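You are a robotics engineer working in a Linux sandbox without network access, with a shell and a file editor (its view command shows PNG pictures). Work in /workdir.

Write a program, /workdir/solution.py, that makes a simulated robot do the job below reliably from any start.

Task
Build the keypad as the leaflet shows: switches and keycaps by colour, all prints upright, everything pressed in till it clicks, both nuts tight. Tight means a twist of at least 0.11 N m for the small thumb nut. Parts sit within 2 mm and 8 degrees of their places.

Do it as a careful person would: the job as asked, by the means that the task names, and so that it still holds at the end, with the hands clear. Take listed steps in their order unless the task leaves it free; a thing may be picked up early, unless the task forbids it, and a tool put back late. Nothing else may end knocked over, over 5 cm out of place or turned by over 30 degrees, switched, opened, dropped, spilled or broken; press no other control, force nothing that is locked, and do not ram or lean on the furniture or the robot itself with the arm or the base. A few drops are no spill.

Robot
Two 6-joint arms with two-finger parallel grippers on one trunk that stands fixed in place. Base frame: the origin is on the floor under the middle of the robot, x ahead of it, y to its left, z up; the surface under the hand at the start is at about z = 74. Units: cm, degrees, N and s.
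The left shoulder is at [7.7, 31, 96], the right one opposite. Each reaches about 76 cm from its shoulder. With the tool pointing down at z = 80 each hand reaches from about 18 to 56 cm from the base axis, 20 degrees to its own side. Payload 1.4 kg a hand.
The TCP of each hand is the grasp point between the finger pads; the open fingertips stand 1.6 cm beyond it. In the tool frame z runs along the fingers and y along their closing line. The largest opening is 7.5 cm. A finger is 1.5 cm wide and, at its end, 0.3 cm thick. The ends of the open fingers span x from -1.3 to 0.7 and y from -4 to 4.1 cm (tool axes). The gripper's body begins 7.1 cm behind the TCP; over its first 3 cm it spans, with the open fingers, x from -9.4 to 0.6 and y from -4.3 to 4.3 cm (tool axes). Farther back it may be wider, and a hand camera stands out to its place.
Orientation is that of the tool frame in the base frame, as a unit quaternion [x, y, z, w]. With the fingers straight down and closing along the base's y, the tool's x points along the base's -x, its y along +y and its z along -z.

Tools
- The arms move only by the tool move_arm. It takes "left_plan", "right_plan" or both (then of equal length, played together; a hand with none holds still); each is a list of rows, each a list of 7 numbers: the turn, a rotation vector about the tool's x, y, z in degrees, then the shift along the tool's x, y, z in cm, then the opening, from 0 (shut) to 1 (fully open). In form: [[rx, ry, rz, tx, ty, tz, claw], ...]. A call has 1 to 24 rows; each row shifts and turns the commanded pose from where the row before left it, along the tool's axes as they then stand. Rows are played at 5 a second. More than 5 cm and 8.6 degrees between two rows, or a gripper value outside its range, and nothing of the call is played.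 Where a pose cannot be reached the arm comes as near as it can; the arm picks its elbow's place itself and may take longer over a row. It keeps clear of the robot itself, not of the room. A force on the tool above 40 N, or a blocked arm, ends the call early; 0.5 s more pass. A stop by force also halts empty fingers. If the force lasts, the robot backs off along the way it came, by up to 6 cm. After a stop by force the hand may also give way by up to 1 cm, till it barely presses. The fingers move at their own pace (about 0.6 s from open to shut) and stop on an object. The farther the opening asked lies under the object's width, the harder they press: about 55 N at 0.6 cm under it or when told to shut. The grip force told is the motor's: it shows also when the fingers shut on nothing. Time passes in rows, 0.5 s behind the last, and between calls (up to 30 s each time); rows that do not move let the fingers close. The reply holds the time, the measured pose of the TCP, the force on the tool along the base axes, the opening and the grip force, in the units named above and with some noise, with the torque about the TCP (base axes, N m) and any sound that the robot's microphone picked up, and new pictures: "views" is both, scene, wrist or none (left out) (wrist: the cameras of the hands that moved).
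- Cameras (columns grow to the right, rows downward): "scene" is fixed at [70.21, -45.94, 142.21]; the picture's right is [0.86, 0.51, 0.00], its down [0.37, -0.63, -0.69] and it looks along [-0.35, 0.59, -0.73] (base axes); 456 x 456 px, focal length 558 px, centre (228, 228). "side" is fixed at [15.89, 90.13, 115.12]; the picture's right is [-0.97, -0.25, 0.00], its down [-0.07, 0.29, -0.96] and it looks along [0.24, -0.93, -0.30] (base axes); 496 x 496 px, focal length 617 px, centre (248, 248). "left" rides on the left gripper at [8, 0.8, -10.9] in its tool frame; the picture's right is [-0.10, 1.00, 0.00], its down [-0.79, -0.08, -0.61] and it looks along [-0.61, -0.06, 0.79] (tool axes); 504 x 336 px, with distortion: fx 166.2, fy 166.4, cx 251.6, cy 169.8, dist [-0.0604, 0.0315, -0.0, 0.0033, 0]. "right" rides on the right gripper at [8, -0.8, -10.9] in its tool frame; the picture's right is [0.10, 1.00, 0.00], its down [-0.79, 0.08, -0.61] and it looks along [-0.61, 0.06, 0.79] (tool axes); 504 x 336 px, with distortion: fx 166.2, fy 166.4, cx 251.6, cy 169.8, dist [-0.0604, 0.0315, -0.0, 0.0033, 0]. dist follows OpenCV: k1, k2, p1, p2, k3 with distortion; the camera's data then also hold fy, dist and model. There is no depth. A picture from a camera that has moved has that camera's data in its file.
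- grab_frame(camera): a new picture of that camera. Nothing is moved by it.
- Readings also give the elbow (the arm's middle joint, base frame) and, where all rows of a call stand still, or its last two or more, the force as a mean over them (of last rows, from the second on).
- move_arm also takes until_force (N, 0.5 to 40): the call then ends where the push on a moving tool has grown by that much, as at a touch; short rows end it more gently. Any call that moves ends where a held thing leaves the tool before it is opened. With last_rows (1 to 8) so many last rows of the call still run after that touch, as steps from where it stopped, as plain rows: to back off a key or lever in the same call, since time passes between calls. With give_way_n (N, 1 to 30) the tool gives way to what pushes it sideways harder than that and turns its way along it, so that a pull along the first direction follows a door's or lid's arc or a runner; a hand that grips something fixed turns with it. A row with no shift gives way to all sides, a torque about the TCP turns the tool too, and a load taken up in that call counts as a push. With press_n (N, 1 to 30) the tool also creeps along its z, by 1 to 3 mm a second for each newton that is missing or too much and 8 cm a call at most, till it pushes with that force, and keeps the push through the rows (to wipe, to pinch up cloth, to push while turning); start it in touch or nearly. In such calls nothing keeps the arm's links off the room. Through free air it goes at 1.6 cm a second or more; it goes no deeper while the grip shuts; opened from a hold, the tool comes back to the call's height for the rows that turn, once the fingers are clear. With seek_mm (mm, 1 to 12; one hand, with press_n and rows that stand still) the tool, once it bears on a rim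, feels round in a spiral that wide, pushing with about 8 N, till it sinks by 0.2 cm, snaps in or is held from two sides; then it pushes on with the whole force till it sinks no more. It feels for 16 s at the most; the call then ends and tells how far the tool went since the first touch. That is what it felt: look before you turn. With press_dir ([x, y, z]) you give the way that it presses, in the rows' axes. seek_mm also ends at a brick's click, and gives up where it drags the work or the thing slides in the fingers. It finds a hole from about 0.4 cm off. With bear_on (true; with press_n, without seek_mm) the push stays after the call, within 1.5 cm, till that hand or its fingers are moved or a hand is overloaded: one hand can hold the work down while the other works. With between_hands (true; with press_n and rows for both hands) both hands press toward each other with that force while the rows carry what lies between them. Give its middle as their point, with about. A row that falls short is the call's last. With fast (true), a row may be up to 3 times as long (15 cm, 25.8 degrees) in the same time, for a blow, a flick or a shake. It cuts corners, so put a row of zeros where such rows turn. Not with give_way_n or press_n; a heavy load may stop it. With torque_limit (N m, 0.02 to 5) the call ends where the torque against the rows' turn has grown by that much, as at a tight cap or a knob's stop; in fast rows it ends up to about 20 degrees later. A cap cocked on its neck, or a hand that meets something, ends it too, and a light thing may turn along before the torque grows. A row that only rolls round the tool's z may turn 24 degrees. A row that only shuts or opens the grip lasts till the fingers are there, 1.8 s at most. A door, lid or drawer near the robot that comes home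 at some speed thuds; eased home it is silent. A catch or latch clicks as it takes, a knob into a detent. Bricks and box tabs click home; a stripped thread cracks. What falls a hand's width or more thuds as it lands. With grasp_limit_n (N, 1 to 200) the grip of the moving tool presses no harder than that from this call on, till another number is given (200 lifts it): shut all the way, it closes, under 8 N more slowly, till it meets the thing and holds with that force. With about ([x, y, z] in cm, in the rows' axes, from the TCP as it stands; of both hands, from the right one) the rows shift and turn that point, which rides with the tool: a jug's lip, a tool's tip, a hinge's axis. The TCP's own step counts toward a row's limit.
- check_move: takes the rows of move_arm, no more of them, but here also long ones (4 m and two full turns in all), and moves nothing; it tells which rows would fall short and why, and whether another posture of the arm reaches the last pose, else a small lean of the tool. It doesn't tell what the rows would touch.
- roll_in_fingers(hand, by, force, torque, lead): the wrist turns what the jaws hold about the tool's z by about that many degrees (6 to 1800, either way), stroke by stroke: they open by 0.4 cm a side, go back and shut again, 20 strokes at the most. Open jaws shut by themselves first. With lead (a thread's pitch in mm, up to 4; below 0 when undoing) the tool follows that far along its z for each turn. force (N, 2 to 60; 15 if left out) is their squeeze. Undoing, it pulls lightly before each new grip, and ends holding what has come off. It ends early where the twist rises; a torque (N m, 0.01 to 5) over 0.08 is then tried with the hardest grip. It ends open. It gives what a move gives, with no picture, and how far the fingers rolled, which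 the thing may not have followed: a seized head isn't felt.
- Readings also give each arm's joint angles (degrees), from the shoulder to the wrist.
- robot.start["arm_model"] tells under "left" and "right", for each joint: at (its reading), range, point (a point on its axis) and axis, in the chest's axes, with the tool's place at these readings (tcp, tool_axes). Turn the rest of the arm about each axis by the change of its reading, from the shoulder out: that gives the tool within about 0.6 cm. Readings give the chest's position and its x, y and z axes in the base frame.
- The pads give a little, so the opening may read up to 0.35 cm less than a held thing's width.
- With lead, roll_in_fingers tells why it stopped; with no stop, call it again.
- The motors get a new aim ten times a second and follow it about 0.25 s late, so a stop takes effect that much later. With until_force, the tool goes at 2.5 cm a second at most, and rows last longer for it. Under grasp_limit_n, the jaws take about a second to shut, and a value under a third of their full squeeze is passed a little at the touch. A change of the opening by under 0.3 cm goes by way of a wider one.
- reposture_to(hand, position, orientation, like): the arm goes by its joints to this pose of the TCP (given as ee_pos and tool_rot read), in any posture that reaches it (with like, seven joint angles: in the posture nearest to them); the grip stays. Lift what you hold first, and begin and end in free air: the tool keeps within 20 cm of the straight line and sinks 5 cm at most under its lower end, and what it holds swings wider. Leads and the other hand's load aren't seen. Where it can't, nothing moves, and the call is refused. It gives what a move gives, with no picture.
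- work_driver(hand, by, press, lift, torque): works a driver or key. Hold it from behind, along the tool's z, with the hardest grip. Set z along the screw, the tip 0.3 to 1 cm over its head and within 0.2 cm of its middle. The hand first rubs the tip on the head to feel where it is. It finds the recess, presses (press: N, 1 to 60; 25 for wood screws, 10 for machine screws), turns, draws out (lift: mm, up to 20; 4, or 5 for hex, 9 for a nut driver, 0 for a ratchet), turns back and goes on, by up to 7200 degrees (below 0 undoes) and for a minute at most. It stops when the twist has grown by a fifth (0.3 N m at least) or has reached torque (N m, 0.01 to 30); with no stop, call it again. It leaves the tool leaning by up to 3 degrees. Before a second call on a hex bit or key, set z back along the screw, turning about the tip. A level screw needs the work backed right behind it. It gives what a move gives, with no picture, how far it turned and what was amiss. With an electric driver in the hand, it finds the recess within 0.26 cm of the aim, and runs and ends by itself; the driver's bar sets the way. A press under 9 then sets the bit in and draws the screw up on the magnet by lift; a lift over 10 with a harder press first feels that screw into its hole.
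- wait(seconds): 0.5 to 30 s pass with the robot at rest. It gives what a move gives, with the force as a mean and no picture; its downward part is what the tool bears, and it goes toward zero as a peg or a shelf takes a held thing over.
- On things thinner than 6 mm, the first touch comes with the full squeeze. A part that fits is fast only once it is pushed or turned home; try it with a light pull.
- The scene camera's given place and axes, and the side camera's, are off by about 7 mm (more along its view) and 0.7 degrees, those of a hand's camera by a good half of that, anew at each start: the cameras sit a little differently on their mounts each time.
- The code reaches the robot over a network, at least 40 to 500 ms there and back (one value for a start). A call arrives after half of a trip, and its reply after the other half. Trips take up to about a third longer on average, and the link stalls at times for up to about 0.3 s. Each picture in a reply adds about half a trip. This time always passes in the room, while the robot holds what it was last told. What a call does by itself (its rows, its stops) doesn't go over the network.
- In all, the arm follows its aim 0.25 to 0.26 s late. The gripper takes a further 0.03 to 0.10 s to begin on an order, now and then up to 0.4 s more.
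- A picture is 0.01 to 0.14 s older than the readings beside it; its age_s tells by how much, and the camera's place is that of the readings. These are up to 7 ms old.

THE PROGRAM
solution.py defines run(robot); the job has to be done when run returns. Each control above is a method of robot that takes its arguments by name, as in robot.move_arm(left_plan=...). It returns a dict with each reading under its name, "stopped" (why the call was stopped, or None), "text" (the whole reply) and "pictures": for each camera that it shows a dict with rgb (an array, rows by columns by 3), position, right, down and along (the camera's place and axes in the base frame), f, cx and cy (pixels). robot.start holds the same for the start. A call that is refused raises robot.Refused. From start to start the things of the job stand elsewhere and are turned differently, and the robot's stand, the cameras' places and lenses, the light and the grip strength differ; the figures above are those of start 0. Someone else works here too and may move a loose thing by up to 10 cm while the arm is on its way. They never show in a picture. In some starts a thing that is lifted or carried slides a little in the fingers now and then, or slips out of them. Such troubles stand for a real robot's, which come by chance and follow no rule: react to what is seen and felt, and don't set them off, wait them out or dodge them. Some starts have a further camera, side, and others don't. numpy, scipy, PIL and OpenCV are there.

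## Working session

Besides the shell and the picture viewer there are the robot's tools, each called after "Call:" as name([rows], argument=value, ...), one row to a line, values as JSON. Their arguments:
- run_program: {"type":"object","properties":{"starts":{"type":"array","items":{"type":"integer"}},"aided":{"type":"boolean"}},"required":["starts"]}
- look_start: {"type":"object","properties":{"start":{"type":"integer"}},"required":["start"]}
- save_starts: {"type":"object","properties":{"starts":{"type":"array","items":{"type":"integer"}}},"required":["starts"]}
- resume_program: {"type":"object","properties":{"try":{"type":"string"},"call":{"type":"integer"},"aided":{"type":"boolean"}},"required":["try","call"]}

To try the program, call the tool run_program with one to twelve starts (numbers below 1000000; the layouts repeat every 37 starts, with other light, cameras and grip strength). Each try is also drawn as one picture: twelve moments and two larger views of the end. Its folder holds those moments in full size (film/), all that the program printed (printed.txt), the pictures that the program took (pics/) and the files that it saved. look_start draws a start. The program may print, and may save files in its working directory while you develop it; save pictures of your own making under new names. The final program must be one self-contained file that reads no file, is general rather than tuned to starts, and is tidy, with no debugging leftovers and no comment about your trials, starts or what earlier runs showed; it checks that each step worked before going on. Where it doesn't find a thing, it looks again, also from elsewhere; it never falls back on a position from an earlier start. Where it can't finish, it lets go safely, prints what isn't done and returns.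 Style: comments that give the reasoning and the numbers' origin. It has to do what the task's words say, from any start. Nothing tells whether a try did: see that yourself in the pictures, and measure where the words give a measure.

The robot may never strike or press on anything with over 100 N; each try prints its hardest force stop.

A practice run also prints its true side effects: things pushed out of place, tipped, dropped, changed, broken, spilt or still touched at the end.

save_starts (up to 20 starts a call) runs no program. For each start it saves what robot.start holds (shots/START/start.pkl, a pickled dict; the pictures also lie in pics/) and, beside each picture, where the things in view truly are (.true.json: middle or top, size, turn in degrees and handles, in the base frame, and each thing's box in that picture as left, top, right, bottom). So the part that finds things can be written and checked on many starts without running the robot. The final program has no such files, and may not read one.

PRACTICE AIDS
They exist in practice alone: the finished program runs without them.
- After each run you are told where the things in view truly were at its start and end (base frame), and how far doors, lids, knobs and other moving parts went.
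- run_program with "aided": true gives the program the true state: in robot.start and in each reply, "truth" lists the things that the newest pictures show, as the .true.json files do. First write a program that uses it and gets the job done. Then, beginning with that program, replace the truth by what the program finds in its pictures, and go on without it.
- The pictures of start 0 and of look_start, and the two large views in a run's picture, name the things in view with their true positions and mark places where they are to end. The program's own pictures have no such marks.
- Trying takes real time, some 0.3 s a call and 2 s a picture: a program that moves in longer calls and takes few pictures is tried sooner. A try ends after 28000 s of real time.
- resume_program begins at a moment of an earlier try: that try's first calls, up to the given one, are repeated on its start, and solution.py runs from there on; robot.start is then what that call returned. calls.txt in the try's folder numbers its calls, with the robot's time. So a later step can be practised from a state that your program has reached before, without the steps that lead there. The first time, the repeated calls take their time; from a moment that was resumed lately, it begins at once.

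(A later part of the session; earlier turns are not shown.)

```bash
cd /workdir; cat src/k_job.py
```

```text
# ---------------------------------------------------------------- the job

# The leaflet's steps: what goes where.
STEPS = [('board', 'green', (0, 0)), ('plate', 'white', (0, 0)), *[('nut', 'brass', place) for place in STUDS],
         ('display', 'navy', WINDOWS['display']), ('controller', 'purple', WINDOWS['controller']),
         *[(kind, colour, place) for kind in ('switch', 'cap') for colour, place in zip(KEY_COLOURS, KEYS)],
         *[('knob', 'black', place) for place in SHAFTS]]

# A part with a catch, once it is on the keypad: its seat, and the grasp that put it there.
Seated = namedtuple('Seated', 'thing seat grasp')


class Stud:
    """A stud, and how far its nut has been turned down."""

    def __init__(self, place):
        self.seat = Pose([*place, 2.65])        # of the nut halfway down; the fingers keep this height throughout
        self.turned, self.tight = 0, False      # degrees
        # In motion the joints' friction no longer bears the arm, and it sags; this offset makes up for it.
        self.offset, self.hurry = 0.45 * UP, True


class Job(Porter):

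    def __init__(self, robot):
        super().__init__(robot)
        self.todo, self.seated, self.studs = list(STEPS), [], []
        self.given_up = 0                       # loose catches that would not take again
        self.old_pops = self.reworks = 0        # pops that tell of no strain any more; how often the nuts were undone

    @property
    def loose(self):
        """How many of the parts on the keypad are not held by their catch."""
        return len(self.seated) - self.ear.snaps + self.ear.pops

    def build(self):
        self.survey()
        self.find('base', None, self.pad.pose.p)
        while self.todo:
            kind, colour, place = self.todo[0]
            if kind in ('cap', 'knob'):
                self.secure()       # the caps leave little room for turning a nut
            self.install(kind, colour, Pose([*place, SPECS[kind].seat]))
            self.mend(place)
            self.todo.pop(0)
        self.given_up = 0
        self.mend()
        self.secure()
        if self.loose > 0:
            raise Failure(f'{self.loose} of the catches would not hold')

    def install(self, kind, colour, seat):
        """Bring one part to its seat on the keypad and make it fast, trying anew after whatever goes wrong."""
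        for _ in range(12):
            with self.trying():
                self.mend(seat.p[:2])
                thing = self.find(kind, colour, self.pad.pose(seat.p))
                say('PART', thing.name, ps(thing.pose), 'votes', thing.votes, clock(self))  #D
                grasp, pose, final = Planner(self, thing).plan(self.pad.pose * seat)
                part = Seated(thing, self.pad.pose.inv() * pose, grasp)
                self.pick(thing, grasp)
                if not final:
                    self.set_down(pose)
                    continue
                before = copy.copy(self.ear)
                self.insert(part.seat)
                d = (grasp.arm.tool * self.hold.pose).minus(self.pad.pose * part.seat); say('  IN', thing.name, grasp.arm.name, 'residual', d[3:] @ grasp.arm.tool.R, d[3:] @ self.pad.pose.R, clock(self))  #D
                if kind in LONG_PARTS:
                    self.lay(part)
                elif kind == 'nut':
                    self.screw(part)
                else:
                    self.latch(part, before)
                after(self, grasp.arm, thing, part.seat)  #D
                return
        raise Failure(f'the {colour} {kind} would not go in ({self.trouble})')

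    # -------- into the seat

    def insert(self, seat):
        """Put the held part into its seat, which is given in the keypad's axes."""
        hold, arm, spec = self.hold, self.hold.arm, self.hold.spec
        long, hole = hold.thing.kind in LONG_PARTS, Hole(spec.play)
        rim = seat.raised(spec.rim - spec.seat)
        # The first taps are meant to miss, and tell the rim's height. A cap goes to where it has no neighbour yet.
        misses = np.array([(0.5, -0.35, 0), (0.5, 0.35, 0), (0.3, -0.55, 0)] if hold.thing.kind == 'cap'
                          else [(0, -0.4, 0), (0.4, 0, 0), (0, 0.4, 0)])
        aside, rounds = long, 0
        while rounds < 3:
            if aside:
                self.carry(self.beside(rim, long))
                self.check_hold(self.look_at_pad(arm))
            self.carry(self.pad.pose * rim.moved(misses[0]).raised(1.5))
            if not long:
                shot = self.look_at_pad(arm)
                if not aside and norm(hold.fit(shot).pose.p - hold.pose.p) > 0.15:
                    aside = True
                    continue
            if self.feel(rim, hole, list(misses @ self.pad.pose.R.T)):
                return
            arm.rise(2)
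            aside, rounds = True, rounds + 1
        raise Trouble(f'the {hold.thing.name} finds no hole')

    def beside(self, pose, whole):
        """A pose for the held part beside the keypad, where it hides none of it and has the bare table
        behind it. With `whole`, the camera is to have both ends of the keypad in its picture."""
        arm, tool = self.hold.arm, pose * self.hold.pose.inv()
        across = 7.5 * np.sign(self.pad.pose.inv()(arm.shoulder)[1]) - pose.p[1]
        tools = [arm.leant(self.pad.pose * tool.moved([along * np.sign(tool.R[0, 0]), across, 2.5])) for along in (0, 2, 4, 6)]
        ends = self.pad.pose(np.array([(-8.9, 0, 2), (8.9, 0, 2)]))
        best = tools[0]
        for further in tools[1:] if whole else ():
            seen = (best * arm.mount).inv()(ends)
            if min(seen[:, 1] / seen[:, 2]) > -0.9 or not (arm.solve(further)[0] and self.allows(arm, further)):
                break
            best = further
        return best * self.hold.pose

    def feel(self, rim, hole, misses):
        """Tap the held part about till it goes in. rim: its pose on the hole's rim, in the keypad's axes.
        misses: offsets at which it is sure to land on the rim."""
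        hold, kind, before = self.hold, self.hold.thing.kind, copy.copy(self.ear)
        long, cap = kind in LONG_PARTS, kind == 'cap'
        step = 0.115 if cap else 0.15       # a drop that tells of the hole; a cap sinks by 0.19 cm only
        dip = step if long or cap else 0.07         # a tight fit may take less than that, so less is worth a press
        # The fit of a held part is off along the line of sight by this much, as measured against the holes.
        tapper = Tapper(hold, self.pad.pose * rim * hold.pose.inv() * Pose([0.1 if long else 0.04, 0, 0]), misses[0])
        level, landings, jams = -0.45, [], 0
        for _ in range(15):
            aim = misses[0] if misses else hole.best
            landed = tapper.tap(aim)
            say('   ref' if misses else '   tap', 'aim', (tapper.target.p - tapper.goal.p)[:2], 'at', landed, 'F', float(hold.arm.force[2]), heard(hold.arm))  #D
            TAPS.append((hold.thing.name, hold.arm.name, tapper.goal.p, tapper.goal.R, hold.arm.tool.minus(tapper.goal), self.pad.pose.R, bool(misses) and not landings, hold.pose.p, hold.arm.mount.p))  #D
            sunk = 0
            if landed[2] < level - dip and norm(landed[:2]) < Hole.REACH and self.ear.snaps == before.snaps:
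                # A cap is not pressed while it is held: the jaws would lever the switch out from under it.
                sunk = 1 if cap else self.press_in(tapper.goal.p[2] + level)
            # What jams halfway twice is in its hole, and will go on once the jaws let go of it.
            jams += sunk > 0.35 and landed[2] < level - step and kind in ('switch', *WINDOWS)
            if cap and self.ear.pops > before.pops and self.ear.snaps == before.snaps:
                raise Trouble('a catch has let go under the taps')
            if self.ear.snaps > before.snaps or sunk > 0.6 or jams > 1:
                TAPS.append('in')  #D
                return True
            if misses and landed[2] > 0.45 and not long:    # on a neighbour, or it has slid in the jaws
                return False
            landings.append(landed)
            if misses:
                # A miss that has slid toward the middle, or a first one that lands low, may have hit all the same.
                sure = norm(landed[:2]) > 0.7 * norm(aim) and (landed[2] > -SINK - step or len(landings) > 1)
                misses = [] if sure else misses[1:]
                level = level if misses else self.gauge(tapper, hole, landings, step)
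            elif level + step < landed[2] < 0.45 and not (cap and landed @ self.pad.pose.R[:, 0] < 0.1):
                level = landed[2]       # this is the rim, so the tap before was in the hole
                hole.found(landings[-2] * min(1, 0.3 / norm(landings[-2][:2])))
            else:
                hole.missed(landed)
        return False

    def gauge(self, tapper, hole, landings, step):
        """The height at which the tool lands on the rim, from the first taps."""
        low, level = min(landings, key=lambda p: p[2]), max(p[2] for p in landings)
        if low[2] < level - step and norm(low[:2]) < Hole.REACH:
            hole.found(low)
            return level
        if self.hold.thing.kind in LONG_PARTS:
            return min(level, 0.3)
        height = np.clip(level + SINK, -0.4, 0.4)
        tapper.follow_ray(height)
        return level - height

    def press_in(self, rim):
        """Press lightly, and tell what part of the way from the rim's height to the seat the tool gets down."""
        arm, depth = self.hold.arm, self.hold.spec.rim - self.hold.spec.seat
        arm.press(max(rim - depth, arm.tool.p[2] - 1), 6)
        say('   press sunk', float(rim - arm.tool.p[2]), 'of', depth, 'F', arm.force, heard(arm))  #D
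        return (rim - arm.tool.p[2]) / depth

    # -------- board and plate

    def lay(self, part):
        """Let go of the board or the plate on the studs. These have play in their holes, but the catches
        hold only if the two lie true to each other. So their long edges are squeezed flush."""
        thing, arm = part.thing, part.grasp.arm
        self.let_go()
        if thing.kind == 'plate':
            with suppress(Trouble):
                self.lower(arm, part.grasp.at(self.pad.pose * part.seat).raised(-0.45))     # down to the board's edge
                arm.grip(0, grasp_limit_n=15)
                say('  squeeze', arm.opening, arm.force @ self.pad.pose.R, self.pad.pose.inv()(arm.tool.p))  #D
                arm.grip(part.grasp.width + RELEASE)
            arm.rise(HOVER)
        self.check_level(part)
        self.pad.colour = thing.colour
        self.pad.shape = thing.shape.at(part.seat) + (self.pad.shape if thing.kind == 'board' else self.pad.shape.hiding())

    def check_level(self, part):
        """Board and plate make no click, so a picture has to show that they are down on both studs.
        On a stud's tip they would be 1.3 cm higher there."""
        thing, pose = part.thing, self.pad.pose * part.seat
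        shot = self.look(part.grasp.arm, load=thing.shape.hiding().at(pose))[0]
        fits = [Fit([shot], thing.shape, pose * Pose([0, 0, 0.65 * abs(ends)], about_y(5 * ends)), [0.05, 0.1, 0.05, 0.4, 0.4, 0.5], 6)
                for ends in (0, -1, 1)]
        fit = max(fits, key=lambda fit: fit.count * (1.2 if fit is fits[0] else 1))
        studs = np.c_[STUDS, [0, 0]]
        off = fit.pose(studs) - pose(studs)
        say('  level', [f.count for f in fits], float(fit.share), off.ravel())  #D
        if fit.share < 0.3 or np.linalg.norm(off, axis=1).max() > 0.7:
            self.put_back(thing, fit.pose)
            raise Trouble(f'the {thing.name} does not lie flat on its studs')

    # -------- catches

    def latch(self, part, before):
        """Let go of a part with a catch, and see that it clicks. Out of the jaws it finds its own middle.
        If it does not click under a finger either, it sits wrong, and is taken out again. So is a cap
        whose switch may have come loose, as that could not be pressed home under a fast cap."""
        felt = self.pad.pose.inv()((part.grasp.arm.tool * self.hold.pose).p) - part.seat.p
        self.let_go()
        for offset in (felt, None, None):
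            if self.ear.snaps == before.snaps and (part.thing.kind != 'cap' or self.ear.pops == before.pops):
                with self.trying():
                    self.poke(part, (8, 14), offset)
        if self.ear.snaps == before.snaps:
            say('  TAKE OUT', part.thing.name)  #D
            self.take_back(part.thing, self.pad.pose * part.seat.raised(0.15))
            raise Trouble(f'the {part.thing.name} does not click')
        self.seated.append(part)
        self.pad.shape += part.thing.shape.hiding().at(part.seat)

    def poke(self, part, forces, felt=None):
        """Press on a part with the shut fingertips, with one force after another till it clicks.
        felt: where the hand has just felt the part, from its seat; else it looks anew."""
        if felt is None:
            planner, pose = Planner(self, part.thing), self.pad.pose * part.seat
            grasp = next((grasp for _, grasp in planner.options(pose, True) if planner.allowed(grasp, pose)), part.grasp)
            pose = self.hover(grasp, part.seat)
        else:
            grasp, pose = part.grasp, self.pad.pose * part.seat.moved(felt * [1, 1, 0])
        arm, snaps, R = grasp.arm, self.ear.snaps, grasp.at(pose).R
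        top = pose([0, 0, part.thing.shape.corners()[:, 2].max()])
        goal = Pose(top - R @ [0.15 - np.clip(1.5 * R[2, 0], -0.35, 0.35), 0, TIP], R)      # by the tip's lower end
        # The shoulder alone makes the touch, with 3 N. In free air the wrist's lead would swing the finger off.
        swing = arm.chain.forward(arm.reach(goal))[1] @ SHOULDER
        arm.grip(0)
        self.lower(arm, goal.nudged(0.5 * swing / swing[5]))
        arm.glide(arm.command + (0.9 - 0.5 / swing[5]) * SHOULDER, 2, 1)
        say('   touch', part.thing.name, arm.name, grasp.lean, goal.minus(arm.tool)[3:] @ self.pad.pose.R, 'F', arm.force, heard(arm))  #D
        for force in forces:
            if self.ear.snaps == snaps:
                arm.press(goal.p[2], force)
                say('   poke', force, part.thing.name, goal.minus(arm.tool)[3:] @ self.pad.pose.R, 'F', arm.force, heard(arm), clock(self))  #D
        arm.push(-1.5 * UP)
        note(arm, 'eased')  #D
        arm.rise(HOVER)
        note(arm, 'risen')  #D

    def mend(self, place=(0, 0)):
        """After a pop, press on the parts till all catches hold again: first those near the place of
        the work, last the older caps, which seldom come off. Catches that pop again and again are
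        strained by the plate, so then the nuts are undone a little, and the plate can follow them."""
        self.given_up = min(self.given_up, max(self.loose, 0))
        capped = [part.thing.colour for part in self.seated if part.thing.kind == 'cap']
        suspects = sorted((part for part in self.seated if part.thing.kind != 'switch' or part.thing.colour not in capped),
                          key=lambda part: norm(part.seat.p[:2] - place) + 10 * (part.thing.kind == 'cap' and part is not self.seated[-1]))
        for forces, part in product([(8,), (8, 14), (8, 14)], suspects):
            if self.loose <= self.given_up:
                return
            if self.ear.pops > self.old_pops + 1 and self.reworks < 3 and all(stud.tight for stud in self.studs):
                self.reworks += 1
                for stud in self.studs:
                    with self.trying():
                        self.slacken(stud)
                return self.mend(place)
            with self.trying():
                self.poke(part, forces)
        if self.loose > self.given_up: say('WRITE OFF', clock(self))  #D
        self.given_up = max(self.given_up, self.loose)

    # -------- nuts

    def screw(self, part):
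        """Let go of a nut on its stud's tip, and screw it down."""
        self.let_go()
        stud = Stud(part.seat.p[:2])
        if not self.tighten(stud):
            self.take_back(part.thing, self.pad.pose * part.seat)
            raise Trouble('the nut has fallen off its stud')
        self.studs.append(stud)
        self.pad.shape += part.thing.shape.hiding().at(stud.seat.raised(-0.25))

    def secure(self):
        """Tighten the nuts if they were undone."""
        self.old_pops = self.ear.pops
        if not all(stud.tight for stud in self.studs):
            if not all(map(self.tighten, self.studs)):
                raise Failure('a nut is gone from its stud')
            self.mend()
            self.secure()

    def tighten(self, stud):
        """Turn a nut till it is tight. Tells whether there is one: the jaws have three tries to find it."""
        empty = 0
        for _ in range(20):
            if stud.tight or empty > 2:
                return stud.tight
            with self.trying():
                empty = 0 if self.run_down(stud) else empty + 1
        raise Failure('a nut does not get tight')

    def stroke(self, stud):
        """The longest row of grasps, clockwise, through which one hand can turn a nut."""
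        nut = self.pad.pose * stud.seat
        planner, rows = Planner(self, Thing('nut', nut, 'brass')), []
        planner.neighbours[nut] = joined(part.thing.shape.hiding().at(self.pad.pose * part.seat) for part in self.seated)
        for arm, lean in product(self.arms, (0, 8, 16, 24, 32)):
            ahead = round(arm.bearing(nut.p) - nut.yaw)
            grasps = [Grasp(arm, planner.spec.handle, ahead + heading, lean) for heading in range(120, -121, -8)]
            for fine, row in groupby(grasps, lambda grasp: planner.strain(grasp, nut, room=0.5) < 3.5):
                rows += [list(row)] if fine else []
        for row in sorted(rows, key=lambda row: -len(row) / (1 + row[0].lean / 25)):
            for part in (row, row[len(row) // 3:], row[:-len(row) // 3]):
                if len(part) > 4:
                    tools = [grasp.at(nut) for grasp in (part[0], part[len(part) // 2], part[-1])]
                    if self.allows(part[0].arm, tools[0].raised(HOVER), *tools):
                        return part
        raise Trouble('no hand can turn the nut')

    def run_down(self, stud):
        """Turn a nut stroke by stroke, till it stops or the hand has to look again. Tells whether the jaws found it."""
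        grasps = self.stroke(stud)
        arm, opening = grasps[0].arm, grasps[0].opening
        say('SCREW', arm.name, grasps[0].lean, len(grasps) * 8, clock(self))  #D
        nut = self.hover(grasps[0], stud.seat)
        path = [arm.reach(grasp.at(nut)) for grasp in grasps]
        self.lower(arm, grasps[0].at(nut))
        while True:
            if stud.turned > 6000:
                raise Failure('a nut turns without end')
            # The thread has 6 turns. For the first 5 a light grip, which slips at 0.12 N m, allows speed.
            gently = stud.turned > 1800
            arm.grip(0, grasp_limit_n=200 if gently else 20)
            found = abs(arm.opening - 1.5) < 0.3
            push = (1.5 if 500 < stud.turned < 2600 else 3) * -UP       # more while the thread is to take
            poses = [arm.chain.forward(joints + arm.lead(joints, push))[0].moved(stud.offset) for joints in path]
            if gently:
                poses = [half for a, b in zip(poses, poses[1:]) for half in (a.nudged(b.minus(a) / 2), b)]
            if not found or not arm.follow(poses, **{'torque_limit': 0.2} if gently else {'fast': True}):
                stud.tight = found and 'torque' in str(arm.reply['stopped']) and self.twist(arm, nut, opening)
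                break
            stud.turned += 8 * (len(grasps) - 1)
            miss = grasps[-1].at(nut).minus(arm.tool); say('   turned', stud.turned, 'w', arm.opening, miss[3:], float(np.degrees(miss[2])), 'T', arm.reply[arm.name + '_torque'], heard(arm), clock(self))  #D
            if not self.wind_back(stud, arm, path, opening):
                break
        say('  stopped', stud.turned, found, stud.tight, arm.opening, clock(self))  #D
        arm.grip(opening)
        arm.rise(HOVER)
        return found

    def wind_back(self, stud, arm, path, opening):
        """Take the open jaws back to the start of a stroke. Tells whether they have got there."""
        free = [arm.chain.forward(joints)[0] for joints in path]
        start = arm.corrected(free[0], path[0])[0].nudged(arm.slip)
        arm.claw = opening / FULL_OPENING
        arm.follow([free[-1].moved(stud.offset)] * 2)
        arm.follow([pose.moved(stud.offset) for pose in free[::-2 if stud.hurry else -1] + free[:1]], fast=True)
        miss = start.p - arm.tool.p
        say('   back', miss, 'offset', stud.offset)  #D
        stud.offset = np.clip(stud.offset + 0.6 * miss, -0.9, 0.9)
        if norm(miss[:2]) > 0.35 or abs(miss[2]) > 0.25:
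            arm.follow([free[0].moved(stud.offset + 0.4 * miss)])
            say('    then', start.p - arm.tool.p)  #D
        if norm((start.p - arm.tool.p)[:2]) < 0.45:
            return True
        stud.offset[:2], stud.hurry = 0, False      # a finger that lags can hook on the shaft next to the nut
        return False

    def twist(self, arm, nut, opening):
        """Take a new grip and twist slowly: a tight nut stops the wrist again at once. The task asks for
        0.11 N m; the stop is at 0.2, which the thread bears well."""
        start, axis = arm.aim, Pose(arm.aim(arm.tool.inv()(nut.p)))
        back = 16 if wrap(np.degrees(np.arctan2(-start.R[0, 1], start.R[1, 1])) - arm.bearing(start.p)) < 0 else 0
        turns = [axis * Pose(R=about_z(angle)) * axis.inv() * start for angle in range(back, back - 21, -2)]
        arm.grip(opening)
        arm.follow(turns[:1])
        arm.grip(0, grasp_limit_n=200)
        arm.follow(turns, torque_limit=0.2)
        say('  twist', arm.reply['stopped'], 'T', arm.reply[arm.name + '_torque'], 'at', float(np.degrees(arm.read.minus(start)[2])), heard(arm))  #D
        return 'torque' in str(arm.reply['stopped'])

    def slacken(self, stud):
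        """Turn a nut back by up to a quarter turn, which frees the plate under it."""
        grasps = self.stroke(stud)
        arm, grasps = grasps[0].arm, grasps[max(0, len(grasps) // 2 - 6):][:12][::-1]
        say('SLACKEN', arm.name, len(grasps) * 8, clock(self))  #D
        nut = self.hover(grasps[0], stud.seat)
        path = [arm.reach(grasp.at(nut)) for grasp in grasps]
        self.lower(arm, grasps[0].at(nut))
        arm.grip(0, grasp_limit_n=200)
        stud.tight, stud.turned = False, 2000
        arm.play([joints + arm.lead(joints, -5 * UP) for joints in path])
        arm.push(-1.5 * UP)
        arm.grip(grasps[0].opening)
        arm.rise(HOVER)


def run(robot):
    robot = Counted(robot)  #D
    job = Job(robot)
    try:
        job.build()
        print('The keypad is built.')
    except (Trouble, Failure) as failure:
        job.free_hand()
        undone = [f'{colour} {kind}' for kind, colour, _ in job.todo] + ['tightening a nut' for s in job.studs if not s.tight]
        print(f'Not finished: {failure}. Still to do:', ', '.join(undone) or 'pressing home what is loose')
    except TimeUp:  #D
        say('TIME UP'); print('TIME UP'); dump(job); return  #D
    except Exception as error:  #D
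        import traceback; say('CRASH', traceback.format_exc()); print('CRASH', repr(error)[:100])  #D
    wrap_up(job)  #D
    if job.busy:
        with suppress(Trouble):
            job.park(job.busy)
```

```bash
cd /workdir; cat src/g_plan.py
```

```text
# ---------------------------------------------------------------- choosing a grasp

# Where the jaws take a part. x, y, tips: the place of the fingertips in its frame, high enough to clear
# the plate. length, width: what the jaws span along its x and y. step: degrees between the ways
# they may close on it. side: how far they are tipped about its x.
Handle = namedtuple('Handle', 'tips length width step x y side', defaults=(0, 0, 0))
# symmetry: the least turn that makes no difference. rim, seat: the height of its foot above the table
# when it just misses its place, and when it is in. play: by how much it may be off and still go in.
Spec = namedtuple('Spec', 'handle symmetry rim seat play')
SPECS = {'board': Spec(Handle(-0.17, 16.8, 5.6, 180), 360, 3.25, 1.77, 0.10),
         'plate': Spec(Handle(0.0, 16.8, 5.6, 180), 360, 3.25, 2.0, 0.10),
         'nut': Spec(Handle(0.25, 1.6, 1.6, 30), 30, 3.32, 2.9, 0.06),
         'display': Spec(Handle(0.75, 3.9, 1.85, 90), 360, 2.42, 1.97, 0.07),
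         'controller': Spec(Handle(0.75, 3.4, 1.75, 90), 360, 2.42, 1.97, 0.06),
         'switch': Spec(Handle(0.6, 1.55, 1.55, 90), 90, 2.42, 1.97, 0.09),
         'cap': Spec(Handle(0.2, 1.8, 1.8, 90), 360, 3.49, 3.1, 0.08),
         'knob': Spec(Handle(0.6, 1.95, 1.95, 30), 30, 3.93, 2.9, 0.10)}
LEANS = (0, 8, -8, 16, -16, 24, -24, 32, -32, 39)       # at more than that the hand meets the table
HOVER = 2.5             # the hand looks from so far above a grasp
SPARE, RELEASE = 1.4, 0.9       # it opens so much wider than a part to take it, and to let it go


class Stray(Thing):
    """A part that lies tipped over, or loose on the keypad. Its pose is that of a level frame under its
    middle, with y along the most level of its own axes. `lie` is its own pose in that frame."""

    def __init__(self, kind, colour, pose):
        handle = SPECS[kind].handle
        if not SYMMETRY[kind]:
            pose = pose * Pose(R=about_z(np.degrees(np.arctan2(pose.R[2, 1], pose.R[2, 0]))))
        axis = np.argmin(abs(pose.R[2, :2]))
        level = Pose(pose.p, about_z(np.degrees(np.arctan2(-pose.R[0, axis], pose.R[1, axis]))))
        corners = (level.inv() * pose)(SHAPES[kind].corners())
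        low, high = corners.min(0), corners.max(0)
        super().__init__(kind, level * Pose([*(low + high)[:2] / 2, low[2]]), colour)
        self.lie = self.pose.inv() * pose
        self.shape = self.shape.at(self.lie)
        sizes = (handle.width, handle.length) if axis == 0 else (handle.length, handle.width)
        self.handles = [Handle(tips, *sizes, 90 if abs(pose.R[2, 2]) > 0.9 else 180) for tips in (0.25, 0.5, 0.75)]


def handles(kind):
    """A small part is held by its middle, a long one also off it. Where that is out of reach, the board
    can be lifted by a shaft and the plate with the jaws tipped, which is good for carrying only."""
    middle = SPECS[kind].handle
    if kind == 'board':
        return [middle._replace(x=x) for x in (0, -4, 4)] + [Handle(0.85, 0.6, 0.6, 30, x, y) for x, y in SHAFTS]
    if kind == 'plate':
        return [middle._replace(x=x, side=side) for x in (0, -4, 4) for side in (0, -8, 8, -16, 16)]
    return [middle]


def hand_points(opening):
    """Points on the fingers, the gripper's body (from the task) and the camera, in tool axes."""
    outline = np.vstack([np.linspace(a, b, 4, endpoint=False) for a, b in zip(FINGER, FINGER[1:])])
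    outline = np.vstack([outline, outline[outline[:, 0] < 0] + [0, 0.25, 0], outline * [1, 0, 1]])
    body = [(x, y, -7.1) for x in np.linspace(-9.4, 0.6, 8) for y in np.linspace(-4.3, 4.3, 7)]
    camera = [(x, y, -9.0) for x in (4, 6, 8, 10) for y in (-2.5, 0, 2.5)]
    return np.vstack([finger(outline, opening, -1), finger(outline, opening, 1), body, camera])


def gap(points, shape):
    """The least distance from the points to a shape's bodies (a lower bound; below 0 inside)."""
    return min(((points @ normals.T - offsets).max(1).min() for normals, offsets, _ in shape.bodies), default=9.0)


class Grasp:
    """A way to hold a part by a handle: the jaws are turned by `heading` about the part's upright,
    and lean by `lean` about their closing line. `tool` is their pose in the part's frame."""

    def __init__(self, arm, handle, heading, lean):
        self.arm, self.handle, self.heading, self.lean = arm, handle, heading, lean
        self.key, self.rough = (arm, handle, lean, heading), bool(handle.y or handle.side)
        self.width = handle.width if heading % 180 == 0 else handle.length
        self.opening = min(FULL_OPENING, self.width + SPARE)
        R = about_x(handle.side) @ about_z(heading) @ about_y(-lean) @ DOWN
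        # The tip's middle is at tool x = 0.15; a lean brings one of its corners, 0.55 off, down.
        # With the jaws tipped, the higher finger still has to reach the part's foot.
        height = handle.tips + abs(np.sin(np.radians([lean, handle.side]))) @ [0.55, -self.width / 2]
        self.tool = Pose([handle.x, handle.y, height] - R @ [0.15, 0, TIP], R)

    def shortfall(self, pose):
        """By how much the table keeps the fingers off their place, with the part at a pose."""
        return max(0, TABLE - (pose * self.tool)(hand_points(self.width + 0.5))[:, 2].min())

    def at(self, pose):
        return (pose * self.tool).raised(self.shortfall(pose))

    def blind(self, pose):
        """Does the robot's body hide the part from the hand's camera?"""
        tool = pose * self.tool
        return SLAB.hides(tool.p[None], tool.raised(HOVER)(self.arm.mount.p))[0]


class Planner:
    """Weighs the ways to carry one part to its place, by a cost in which 1 is a slight drawback."""

    def __init__(self, bench, thing):
        self.bench, self.terrain, self.thing = bench, bench.terrain, thing
        self.others = [other for other in bench.world.things if other is not thing]
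        self.spec, self.long = SPECS[thing.kind], thing.kind in LONG_PARTS
        self.verdicts, self.neighbours = {}, {}

    def around(self, pose):
        """The shape of the other things near a pose."""
        if pose not in self.neighbours:
            self.neighbours[pose] = joined(t.shape.hiding().at(t.pose) for t in self.others
                                           if norm(t.pose.p - pose.p) < 8 + 9 * self.long + 9 * (t.kind in LONG_PARTS))
        return self.neighbours[pose]

    def strain(self, grasp, pose, spares=(SPARE,), room=0.15):
        """How awkward a grasp is with the part at a pose. spares: by how much the jaws get wider than
        the part. room: how far the hand is to stay from other things."""
        tool = grasp.at(pose)
        points = tool(np.vstack([hand_points(grasp.width + spare) for spare in spares]))
        bound, likely = self.terrain.depths(points[points[:, 2] > TABLE + 0.05])
        if likely.max() > 2:
            return np.inf
        read, joints = grasp.arm.solve(tool.raised(HOVER))
        if joints is None or abs(joints[5]) > 112 or joints[2] < 20:
            return np.inf
        body = body_room(read.raised(-HOVER))
        if body < -0.3:
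            return np.inf
        # Each term: how far something falls below what is comfortable, in units of a slight drawback.
        lacks = [(60 - joints[2]) / 20, (abs(joints[5]) - 85) / 25, (1.0 - body) / 0.4, grasp.shortfall(pose) / 0.07,
                 (room - gap(points, self.around(pose))) / 0.1, (likely.max() - 1) / 0.4, (min(bound.max(), 5) - 1) / 2.5]
        return np.sum(np.maximum(lacks, 0) ** 2) + 25 * np.mean(bound > 0) + 3 * grasp.blind(pose)

    def allowed(self, grasp, pose):
        key = grasp, pose
        if key not in self.verdicts:
            tool = grasp.at(pose)
            self.verdicts[key] = grasp.arm.solve(tool)[0] and self.bench.allows(grasp.arm, tool.raised(HOVER), tool)
        return self.verdicts[key]

    def options(self, pose, placing):
        """(cost, grasp) of all that reaches the part at a pose, the cheapest first. A lean costs, above all
        in placing, as it flattens the camera's view and lets the wrist give way. The keys stand too close
        for a finger between them, so there the jaws close across the row."""
        found, margins = [], ((0, RELEASE), 0.15 if self.long else 0.3) if placing else ()
        for arm, handle, lean in product(self.bench.arms, handles(self.thing.kind), LEANS):
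            for heading in range(0, 360, 180 if placing and self.thing.kind in ('switch', 'cap') else handle.step):
                grasp = Grasp(arm, handle, heading, lean)
                if norm((pose(grasp.tool.p) - arm.shoulder)[:2]) < 56 + lean / 3 and not (placing and grasp.rough):
                    cost = self.strain(grasp, pose, *margins) + abs(handle.x) / 5 + abs(handle.side) / 8 \
                        + (1 if placing else 0.3) * ((lean / 20) ** 2 + abs(lean) / 40)
                    found.append((cost + 2 * self.thing.failures.count(grasp.key), grasp))
        return sorted((option for option in found if option[0] < np.inf), key=lambda option: option[0])

    def spots(self, *arms):
        """(cost, pose) of places to set the part down, handy for these arms. There is seldom room
        for a long part on the table, but it can lie across the keypad, above all the small ones."""
        places = self.terrain.points[::4, ::4, 0].reshape(-1, 3).astype(float)
        cost = sum(((np.hypot(*(places - arm.shoulder)[:, :2].T) - 38) / 6) ** 2 for arm in arms) \
            + (np.maximum(0, 32 - places[:, 0]) / 4) ** 2 + (np.maximum(0, abs(places[:, 1]) - 22) / 4) ** 2
        size = np.array([self.spec.handle.length, self.spec.handle.width, 0]) / 2
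        outline = size * [(x, y, 0) for x in np.linspace(-1, 1, 13) for y in (-1, 0, 1)]
        found, free = [], self.terrain.free(self.others)
        for yaw in range(0, 360, 30):
            room = free[self.terrain.cells(places[:, None] + outline @ about_z(yaw).T)].min(1)
            total = cost + np.where(room > 0.5, (np.maximum(0, 2.6 - room) / 0.6) ** 2, np.inf)
            found += [(0.2 * total[k], standing(*places[k, :2], yaw)) for k in np.argsort(total)[:2] if total[k] < np.inf]
        if self.long and self.bench.pad in self.others:
            for yaw in (70, 90, 110, 250, 270, 290):
                pose = self.bench.pad.pose * standing(0, 0, yaw, self.spec.seat - 0.1)
                found.append(((min(0, gap(pose.raised(0.2)(outline), self.around(pose))) / 0.1) ** 2, pose))
        return found

    def spot(self, grasp):
        """Where best to set the part down from a grasp."""
        spots = [(cost + self.strain(grasp, pose), pose) for cost, pose in self.spots(grasp.arm)]
        return next((pose for cost, pose in sorted(spots, key=lambda spot: spot[0])
                     if cost < np.inf and self.allowed(grasp, pose)), None)

    def detours(self, picks, places):
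        """Plans in which the part is set down once and taken anew."""
        def best(options, spot):
            return sorted(((cost + self.strain(grasp, spot), grasp) for cost, grasp in options), key=lambda o: o[0])[:2]
        n = 40 if self.long else 5
        return [(cost + s + t, a, b, spot) for cost, spot in self.spots(picks[0][1].arm, places[0][1].arm)
                for (s, a), (t, b) in product(best(picks[:n], spot), best(places[:n], spot))]

    def righting(self, failures):
        """(grasp, pose) to pick a stray up and set it down. The jaws lean one way to take it and the other
        way to let go, which turns it by up to 71 degrees; it falls the rest. From its back it takes two rounds."""
        stray, plans = self.thing, []
        wanted = max(0, stray.lie.tilt - 90) if stray.lie.tilt > 150 else 0
        for arm, handle, lean in product(self.bench.arms, stray.handles, LEANS):
            for heading in range(0, 360, handle.step):
                a = Grasp(arm, handle, heading, lean)
                cost = self.strain(a, stray.pose) + 3 * handle.tips + 0.3 * (lean / 20) ** 2 + 5 * failures.count((arm, lean))
                for b in (Grasp(arm, handle, heading, other) for other in LEANS if cost < np.inf):
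                    tilt = (b.tool * a.tool.inv() * stray.lie).tilt
                    plans.append((cost + 0.3 * (b.lean / 20) ** 2 + ((tilt - wanted) / 12) ** 2, a, b))
        for cost, a, b in sorted(plans, key=lambda plan: plan[0])[:40]:
            spot = self.allowed(a, stray.pose) and self.spot(b)
            if spot:
                pose = spot * b.tool * a.tool.inv()
                say('  right', stray.name, 'cost', float(cost), a.arm.name, a.heading, a.handle.tips, a.lean, b.lean, 'tilt', stray.lie.tilt, '->', (pose * stray.lie).tilt)  #D
                return a, pose.raised(max(b.shortfall(spot), TABLE - pose(stray.shape.corners())[:, 2].min()))
        raise Trouble(f'no hand can take up the {stray.name}')

    def plan(self, target):
        """(grasp, pose, final): how to pick the part up, where to put it, and whether that is the target.
        The pose may differ from the target by a turn that the part's symmetry allows."""
        source = self.thing.upright
        picks, places = self.options(source, False), self.options(target, True)
        plans = [(s + t, a, b, None) for s, a in picks for t, b in places
                 if a.key[:3] == b.key[:3] and (a.heading - b.heading) % self.spec.symmetry == 0]
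        extra = 5 if self.long else 2.5         # what a detour costs
        if picks and places and min([plan[0] for plan in plans] + [np.inf]) > picks[0][0] + places[0][0] + extra - 1:
            plans += [(cost + extra, *rest) for cost, *rest in self.detours(picks, places)]
        for cost, a, b, spot in sorted(plans, key=lambda plan: plan[0])[:60]:
            if cost < np.inf and self.allowed(a, source) and self.allowed(b, target) \
                    and (not spot or self.allowed(a, spot) and self.allowed(b, spot)):
                say('  plan', self.thing.name, 'cost', float(cost), a.arm.name, a.heading, a.lean, tuple(a.handle)[4:], 'direct' if not spot else ('via', ps(spot), b.arm.name, b.heading, b.lean, b.handle.x))  #D
                return a, spot or target * Pose(R=about_z(b.heading - a.heading)), not spot
        self.thing.sure = False
        raise Trouble(f'no hand can bring the {self.thing.name} to its place')
```

```bash
cd /workdir; cat src/h_bench.py src/fb_terrain.py
```

```text
# ---------------------------------------------------------------- moving about and looking

CRUISE = TABLE + 8.7    # with the TCP so high, a held part passes 2 cm over the finished keypad
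# Where each hand first looks from: x, y toward its own side, z, roll and lean. The postures differ
# widely, so that the joints' errors can be told apart.
SURVEY = [(30, 26, 91, 0, 0), (44, 23, 90, 70, 0), (46, 12, 87, -80, 0), (41, 3, 87, 0, 0),
          (31, 5, 87, 75, 0), (36, 12, 86, -20, 24), (27, 15, 89, -60, 0)]


class Bench:
    """The two arms at the table, and what they know of it."""

    def __init__(self, robot):
        self.ear = Ear()
        self.arms = [Arm(robot, side, self.ear) for side in ('left', 'right')]
        self.terrain, self.world, self.busy = Terrain(), None, None
        self.pad = Thing('base', Pose(), 'black')       # it takes on the shape of all that is put on it
        self.wanted = [('board', 'green'), ('plate', 'white'), *SMALL_PARTS]    # the parts that lie about
        self.clues, self.covered, self.decoys = [], [], []      # where things were lost, hidden or falsely found

    def travel(self, arm, goal, opening=None, load=np.zeros((0, 3))):
        """Go up, across and down to a pose. load: the corners of a held part, in tool axes.
        The way across goes by the joints, so it stays within reach."""
        if self.busy not in (None, arm):
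            self.park(self.busy)
        self.busy = arm
        arm.rebase()
        if opening:
            arm.claw = opening / FULL_OPENING
        hand = np.vstack([hand_points(FULL_OPENING), load])

        def lift(pose):
            return max(0, min(max(CRUISE - pose.p[2], self.terrain.lift(pose(hand))), TABLE + 17 - pose.p[2]))
        first, last = (arm.reach(arm.leant(pose.raised(lift(pose)))) for pose in (arm.tool, goal))
        pace = np.array([10, 8, 10, 14, 14, 18]) * (0.55 if len(load) else 1)    # degrees a row; gently with a part
        path = np.linspace(first, last, 2 + int(np.max(abs(last - first) / pace)))
        for joints in path[1:-1]:
            told, J = arm.chain.forward(joints)
            joints[1] += lift(arm.corrected(told, joints)[0]) / J[5, 1]

        def out(pose):
            """The robot keeps its hands off its body, but knows nothing of a long part in them."""
            return pose.moved([np.max(SLAB_FRONT + 2 - pose(load)[:, 0], initial=0), 0, 0])
        across, end = [out(arm.chain.forward(joints)[0]) for joints in path], arm.chain.forward(arm.reach(goal))[0]
        poses = [*between(arm.aim, out(arm.aim), 1), *between(out(arm.aim), across[0], 3.5), *across, across[-1],
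                 *between(across[-1], out(end), 2.5), *between(out(end), end, 1)]
        if not arm.follow(poses, fast=True):
            raise Trouble(f'the {arm.name} arm was stopped on its way')

    def park(self, arm):
        self.busy = None
        self.travel(arm, Pose([24, 38 * arm.side, 94], DOWN), FULL_OPENING)
        self.busy = None

    def allows(self, arm, *poses):
        """Can an arm go through these poses, once the other is out of its way?"""
        if arm.allows(*poses):
            return True
        if self.busy in (None, arm):
            return False
        self.park(self.busy)
        return arm.allows(*poses)

    def survey(self):
        """Look over the table with both hands, calibrate them by that, and list what lies there."""
        for arm in self.arms:
            self.park(arm)
        shots = []
        for arm in self.arms:
            for x, y, z, roll, lean in SURVEY:
                p = np.array([x, arm.side * y, z])
                R = about_z(arm.bearing(p)) @ about_y(-lean) @ about_z(arm.side * roll) @ DOWN
                with suppress(Trouble):
                    self.travel(arm, arm.leant(Pose(p, R)))
                shots.append(arm.shoot())
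            own = shots[-len(SURVEY):]
            arm.find_mount(own)
            arm.table_colour = table_colour(own)
            for shot in own:
                shot.locate()
                shot.mask_gripper()
        # The views of the middle go first, as they share the most spots.
        self.world = calibrate(self.arms, [shots[k + first] for first in (0, 7) for k in (3, 4, 5, 2, 1, 6, 0)])
        self.adopt(shots)
        self.update(shots)
        for thing in self.world.things:
            thing.sure &= thing.kind in LONG_PARTS or not self.terrain.crowded(thing.pose.p)

    def sight(self, shot, thing, reach, load):
        """The fit of a known thing in a picture, if it shows well there."""
        long = thing.kind in LONG_PARTS
        seen = shot.pose.inv()(thing.pose.p)
        if norm(seen) > 2.8 * (shot.pose.p[2] - TABLE) or not (long or seen[2] > 3 and shot.clear(shot.pixels(seen), 0)):
            return None
        others = joined(t.shape.hiding().at(t.pose) for t in self.world.things if t is not thing
                        and norm(t.pose.p - thing.pose.p) < 5 + 9 * long + 9 * (t.kind in LONG_PARTS))
        fit = Fit([shot], thing.shape, thing.pose, np.minimum(thing.spread, [0.03, 0.03, 0.1, 0.4, 0.4, 0.2])
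                  + [0.003, 0.003, 0, 0, 0, 0.05], reach, others + load + SLAB)
        if long: shot.long[thing.kind] = (round(fit.share, 2), fit.count)  #D
        return fit if fit.share > 0.45 and (fit.count > 40 if long else fit.in_view > 0.5) else None

    def update(self, shots, load=NOTHING):
        """Bring the map up to date with new pictures. Tells which things they show."""
        for shot in shots: shot.long = {}  #D
        for reach in (6, 2):
            fits = [(shot, thing, self.sight(shot, thing, reach, load)) for shot in shots for thing in self.world.things]
            fits = [(shot, thing, fit) for shot, thing, fit in fits if fit]
            self.world.adjust([Sighting(shot, thing, fit.pose, fit.info, fit.pull) for shot, thing, fit in fits],
                              keep=reach == 2)
        for shot, thing, fit in fits:
            if fit.in_view > 0.9:
                vote(shot, thing, thing.turns())
        for shot in shots:
            self.terrain.carve(shot, self.world.things)
            keep(self, shot, fits)  #D
        return [thing for _, thing, _ in fits]

    def look(self, arm, thing=None, load=NOTHING):
        """Take a picture, above all of one thing. Returns it, and whether that thing is where it was."""
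        shot = arm.shoot()
        for other in self.world.things:
            # Anything may have been nudged; the thing in question is to follow this picture alone.
            self.world.loosen(other, np.minimum(other.spread, [0.01, 0.01, 0.02, 0.15, 0.15, 0.05])
                              * (other.spread > 0.01) * (1 if other is thing else 0.1))
        shown = self.update([shot], load)
        arm.slip = shot.slip
        return shot, thing in shown

    def view(self, place, roll=0, height=CRUISE, thing=None):
        """Look at a place from above, with the nearer hand if it can."""
        for arm in sorted(self.arms, key=lambda arm: norm(place[:2] - arm.shoulder[:2])):
            outward = about_z(arm.bearing(np.r_[place[:2], 0]))
            p = arm.shoulder + outward[:, 0] * np.clip(norm(place[:2] - arm.shoulder[:2]) - 4, 27, 54)
            pose = Pose([max(p[0], 28), p[1], height], outward @ about_z(roll) @ DOWN)
            with suppress(Trouble):
                pose = arm.leant(pose.raised(min(8, self.terrain.lift(pose(hand_points(FULL_OPENING))))))
                if self.allows(arm, pose):
                    self.travel(arm, pose, FULL_OPENING)
                    break
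        return self.look(self.busy or self.arms[0], thing)

    def missing(self):
        missing = list(self.wanted)
        for thing in self.world.things:
            if thing is not self.pad:
                missing.remove((thing.kind, thing.colour))
        return missing

    def adopt(self, shots):
        """Add to the map what some new pictures show of the things that are missing."""
        long = [Thing(kind, Pose(), colour) for kind, colour in self.missing()[::-1] if kind in LONG_PARTS]
        for thing in long + [self.pad] * (self.pad not in self.world.things):
            pose = find_long(shots, thing, [t.pose for t in self.world.things if t.kind in LONG_PARTS
                                            and (t is not self.pad or len(shots) > 3)])
            say('  adopt', thing.name, pose and ps(pose))  #D
            if pose:
                thing.pose = pose if thing is not self.pad else standing(*pose.p[:2], pose.yaw)
                thing.sure = True
                self.world.add(thing)
        small = [part for part in self.missing() if part[0] not in LONG_PARTS]
        for score, thing in find_small(shots, small, self.world.things) if small else ():
            crowded = len(shots) < 4 and self.terrain.crowded(thing.pose.p)     # the survey has no terrain yet
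            decoy = any(name == thing.name and norm(p - thing.pose.p) < 1.5 for name, p in self.decoys)
            if score > (0.72 if crowded or decoy else 0.4) and (thing.kind, thing.colour) in self.missing():
                thing.sure = score > 0.8 and not crowded
                self.world.add(thing)
                if len(shots) < 14 or score < 0.8: say('  adopt', thing.name, ps(thing.pose), float(score))  #D
        if len(shots) == 14: say('  missing', self.missing())  #D

    def review(self, shots):
        """Go through pictures that the map has taken in already, for the things that are missing."""
        known = len(self.world.things)
        self.adopt(shots)
        for shot in shots:
            for thing in self.world.things[known:]:
                vote(shot, thing, thing.turns())
            self.terrain.carve(shot, self.world.things)

    def confirm(self, thing, shot, shown):
        """Is the thing what and where it was taken to be? If not, the map is put right by this picture."""
        if shown and thing.kind not in LONG_PARTS:
            score, found = identify([shot], thing.pose.p)
            say('  identify', thing.name, '->', found and found.name, float(score), 'votes', thing.votes)  #D
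            least = 0.35 if thing.sure or not self.terrain.crowded(thing.pose.p) else 0.65
            shown = score > least and (found.name == thing.name or score < 0.6)
            thing.doubtful = score < 0.75
        if not shown:
            say('  NOT THERE', thing.name, ps(thing.pose), shot.long)  #D
            self.world.drop(thing)
            self.clues.insert(0, thing.pose.p)
            self.decoys.append((thing.name, thing.pose.p))
            self.review([shot])
        thing.sure = shown or thing.sure and thing in self.world.things
        return thing in self.world.things and shown

    def search(self, place, turn=0):
        """Look at a place from two sides, for all that is missing. Returns the pictures."""
        shots = [self.view(place, turn + roll, CRUISE + 3)[0] for roll in (-35, 35)]
        self.review(shots)
        return shots

    def scenery(self, but=None):
        return joined(t.shape.hiding().at(t.pose) for t in self.world.things if t is not but)

    def examine(self, thing, foot):
        """See from near how a part lies at a place. Returns it as a stray, if it is there at all:
        a real one scores about 0.85 on the table and 0.55 among the keys."""
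        shots = [self.view(foot, roll, TABLE + 5.5)[0] for roll in (-60, 0, 60)]
        score, pose = fit_stray(shots, thing, foot, self.scenery(but=thing))
        say('  stray!', thing.name, float(score), pose and ps(pose), clock(self))  #D
        return Stray(thing.kind, thing.colour, pose) if score > 0.45 else None

    def spot_stray(self, kind, colour, shots):
        """Look in some pictures for a part that has fallen, and examine what they suggest."""
        thing = Thing(kind, Pose(), colour)
        score, pose = find_stray(shots, thing, self.scenery(), self.terrain)
        say('  stray?', thing.name, float(score), pose and ps(pose))  #D
        return self.examine(thing, Stray(kind, colour, pose).pose.p) if score > 0.35 else None


# ---------------------------------------------------------------- room for the hands

class Terrain:
    """An upper bound on the height of all that stands on the table, known or not.
    A point is free when some picture shows the bare table, or a known thing, behind it."""

    STEP = 0.4
    LEVELS = TABLE + np.array([0, 0.7, 1.4, 2.2, 3, 4, 5.5, 7, 9, 11])
    TALL = TABLE + 25

    def __init__(self):
        x, y = (np.arange(a, a + n * CELL, self.STEP) for a, n in zip(CORNER, CELLS))
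        self.points = np.stack(np.meshgrid(x, y, self.LEVELS, indexing='ij'), -1).astype(np.float32)
        self.votes = np.zeros(self.points.shape[:3], np.float32)
        self.bound = self.likely = self.roof = np.full(self.votes.shape[:2], TABLE + 9)
        self.edge = CORNER[0]
        self.vacant = np.zeros(self.bound.shape, bool)      # where nothing foreign stood, at one time at least

    def carve(self, shot, things):
        """Let a picture vote. Shaded white passes for the table at times, so it takes a fifth of the
        votes to free a point. What lies behind a known thing gets no vote."""
        tint = tints(cv2.blur(shot.colours, (3, 3)))
        bare = (np.hypot(tint[..., 0], tint[..., 1]) < 0.05) & (abs(tint[..., 2] + 0.15) < 0.3)
        floor = np.where(bare, TABLE, self.TALL).astype(np.float32)     # per pixel: down to where its ray is free
        for corners in sorted((t.pose(c) for t in things for _, _, c in t.shape.bodies), key=lambda c: c[:, 2].max()):
            if shot.pose.inv()(corners)[:, 2].min() > 2:
                outline = cv2.convexHull(np.round(shot.project(corners)).astype(np.int32))
                cv2.fillConvexPoly(floor, outline, corners[:, 2].max())
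                cv2.polylines(floor, [outline], True, corners[:, 2].max(), 3)
        floor = cv2.dilate(floor, np.ones((3, 3)))
        seen = (self.points - shot.pose.p.astype(np.float32)) @ shot.pose.R.astype(np.float32)
        near = (seen[..., 2] > 2) & (np.linalg.norm(seen, axis=3) < 2.6 * (shot.pose.p[2] - self.points[..., 2]))
        u, v = np.clip(np.round(shot.pixels(seen[near])), 0, np.array(floor.shape[::-1]) - 1).astype(int).T
        vote = 4.0 * (floor[v, u] <= self.points[near][:, 2] + 0.01) - (floor[v, u] == self.TALL)
        self.votes[near] += vote * (shot.clearance[v, u] > 4)
        carved = np.where(self.votes > 0, self.LEVELS, self.TALL).min(2)
        # Short of the table's near edge there is only the robot, which keeps clear of itself.
        self.edge = self.points[np.argmax(np.mean(carved == TABLE, 1) > 0.2), 0, 0, 0]
        self.bound = np.where(self.points[..., 0, 0] < self.edge + 1.5, TABLE, carved)
        self.vacant |= (carved == TABLE) | self.under(t for t in things if t.sure and t.spread is not ANYHOW)
        # Nothing is ever seen behind the leaflet, which leans back: a slope of 58 degrees stands for it.
        inward = self.STEP * ndimage.distance_transform_edt(self.bound > TABLE + 1.5)
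        self.likely = np.minimum(self.bound, TABLE + 2 + 1.6 * inward)
        self.roof = ndimage.maximum_filter(np.maximum(self.likely, np.minimum(self.bound, TABLE + 11)), 13)

    def cells(self, points):
        cells = np.clip(np.round((points[..., :2] - CORNER) / self.STEP), 0, np.array(self.bound.shape) - 1)
        return tuple(np.moveaxis(cells.astype(int), -1, 0))

    def depths(self, points):
        """How far each point lies under the bound, and under the likely height."""
        return self.bound[self.cells(points)] - points[:, 2], self.likely[self.cells(points)] - points[:, 2]

    def under(self, things):
        """Which cells lie under these things?"""
        covered = np.zeros(self.bound.shape, np.uint8)
        for thing in things:
            rows, columns = self.cells(thing.pose(thing.shape.corners()))
            cv2.fillConvexPoly(covered, cv2.convexHull(np.c_[columns, rows].astype(np.int32)), 1)
        return covered > 0

    def free(self, things):
        """How far each cell is from all that is not bare table."""
        taken = (self.bound > TABLE) | (self.points[..., 0, 0] < self.edge + 2) | self.under(things)
        return self.STEP * ndimage.distance_transform_edt(~taken)

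    def crowded(self, place):
        """Do tall things stand round a place? Then what looks like a part there may be a bit of them."""
        return np.mean(self.bound[self.cells(circle(*place, 2.4))] > TABLE + 3.5) > 0.3

    def lift(self, points):
        """How far these points of a hand have to rise to pass over everything, with a margin of 2.5 cm
        to the sides and 1.2 cm below. Nothing but the leaflets is taller than 11 cm."""
        return max(0, np.max(self.roof[self.cells(points)] + 1.2 - points[:, 2]))
```

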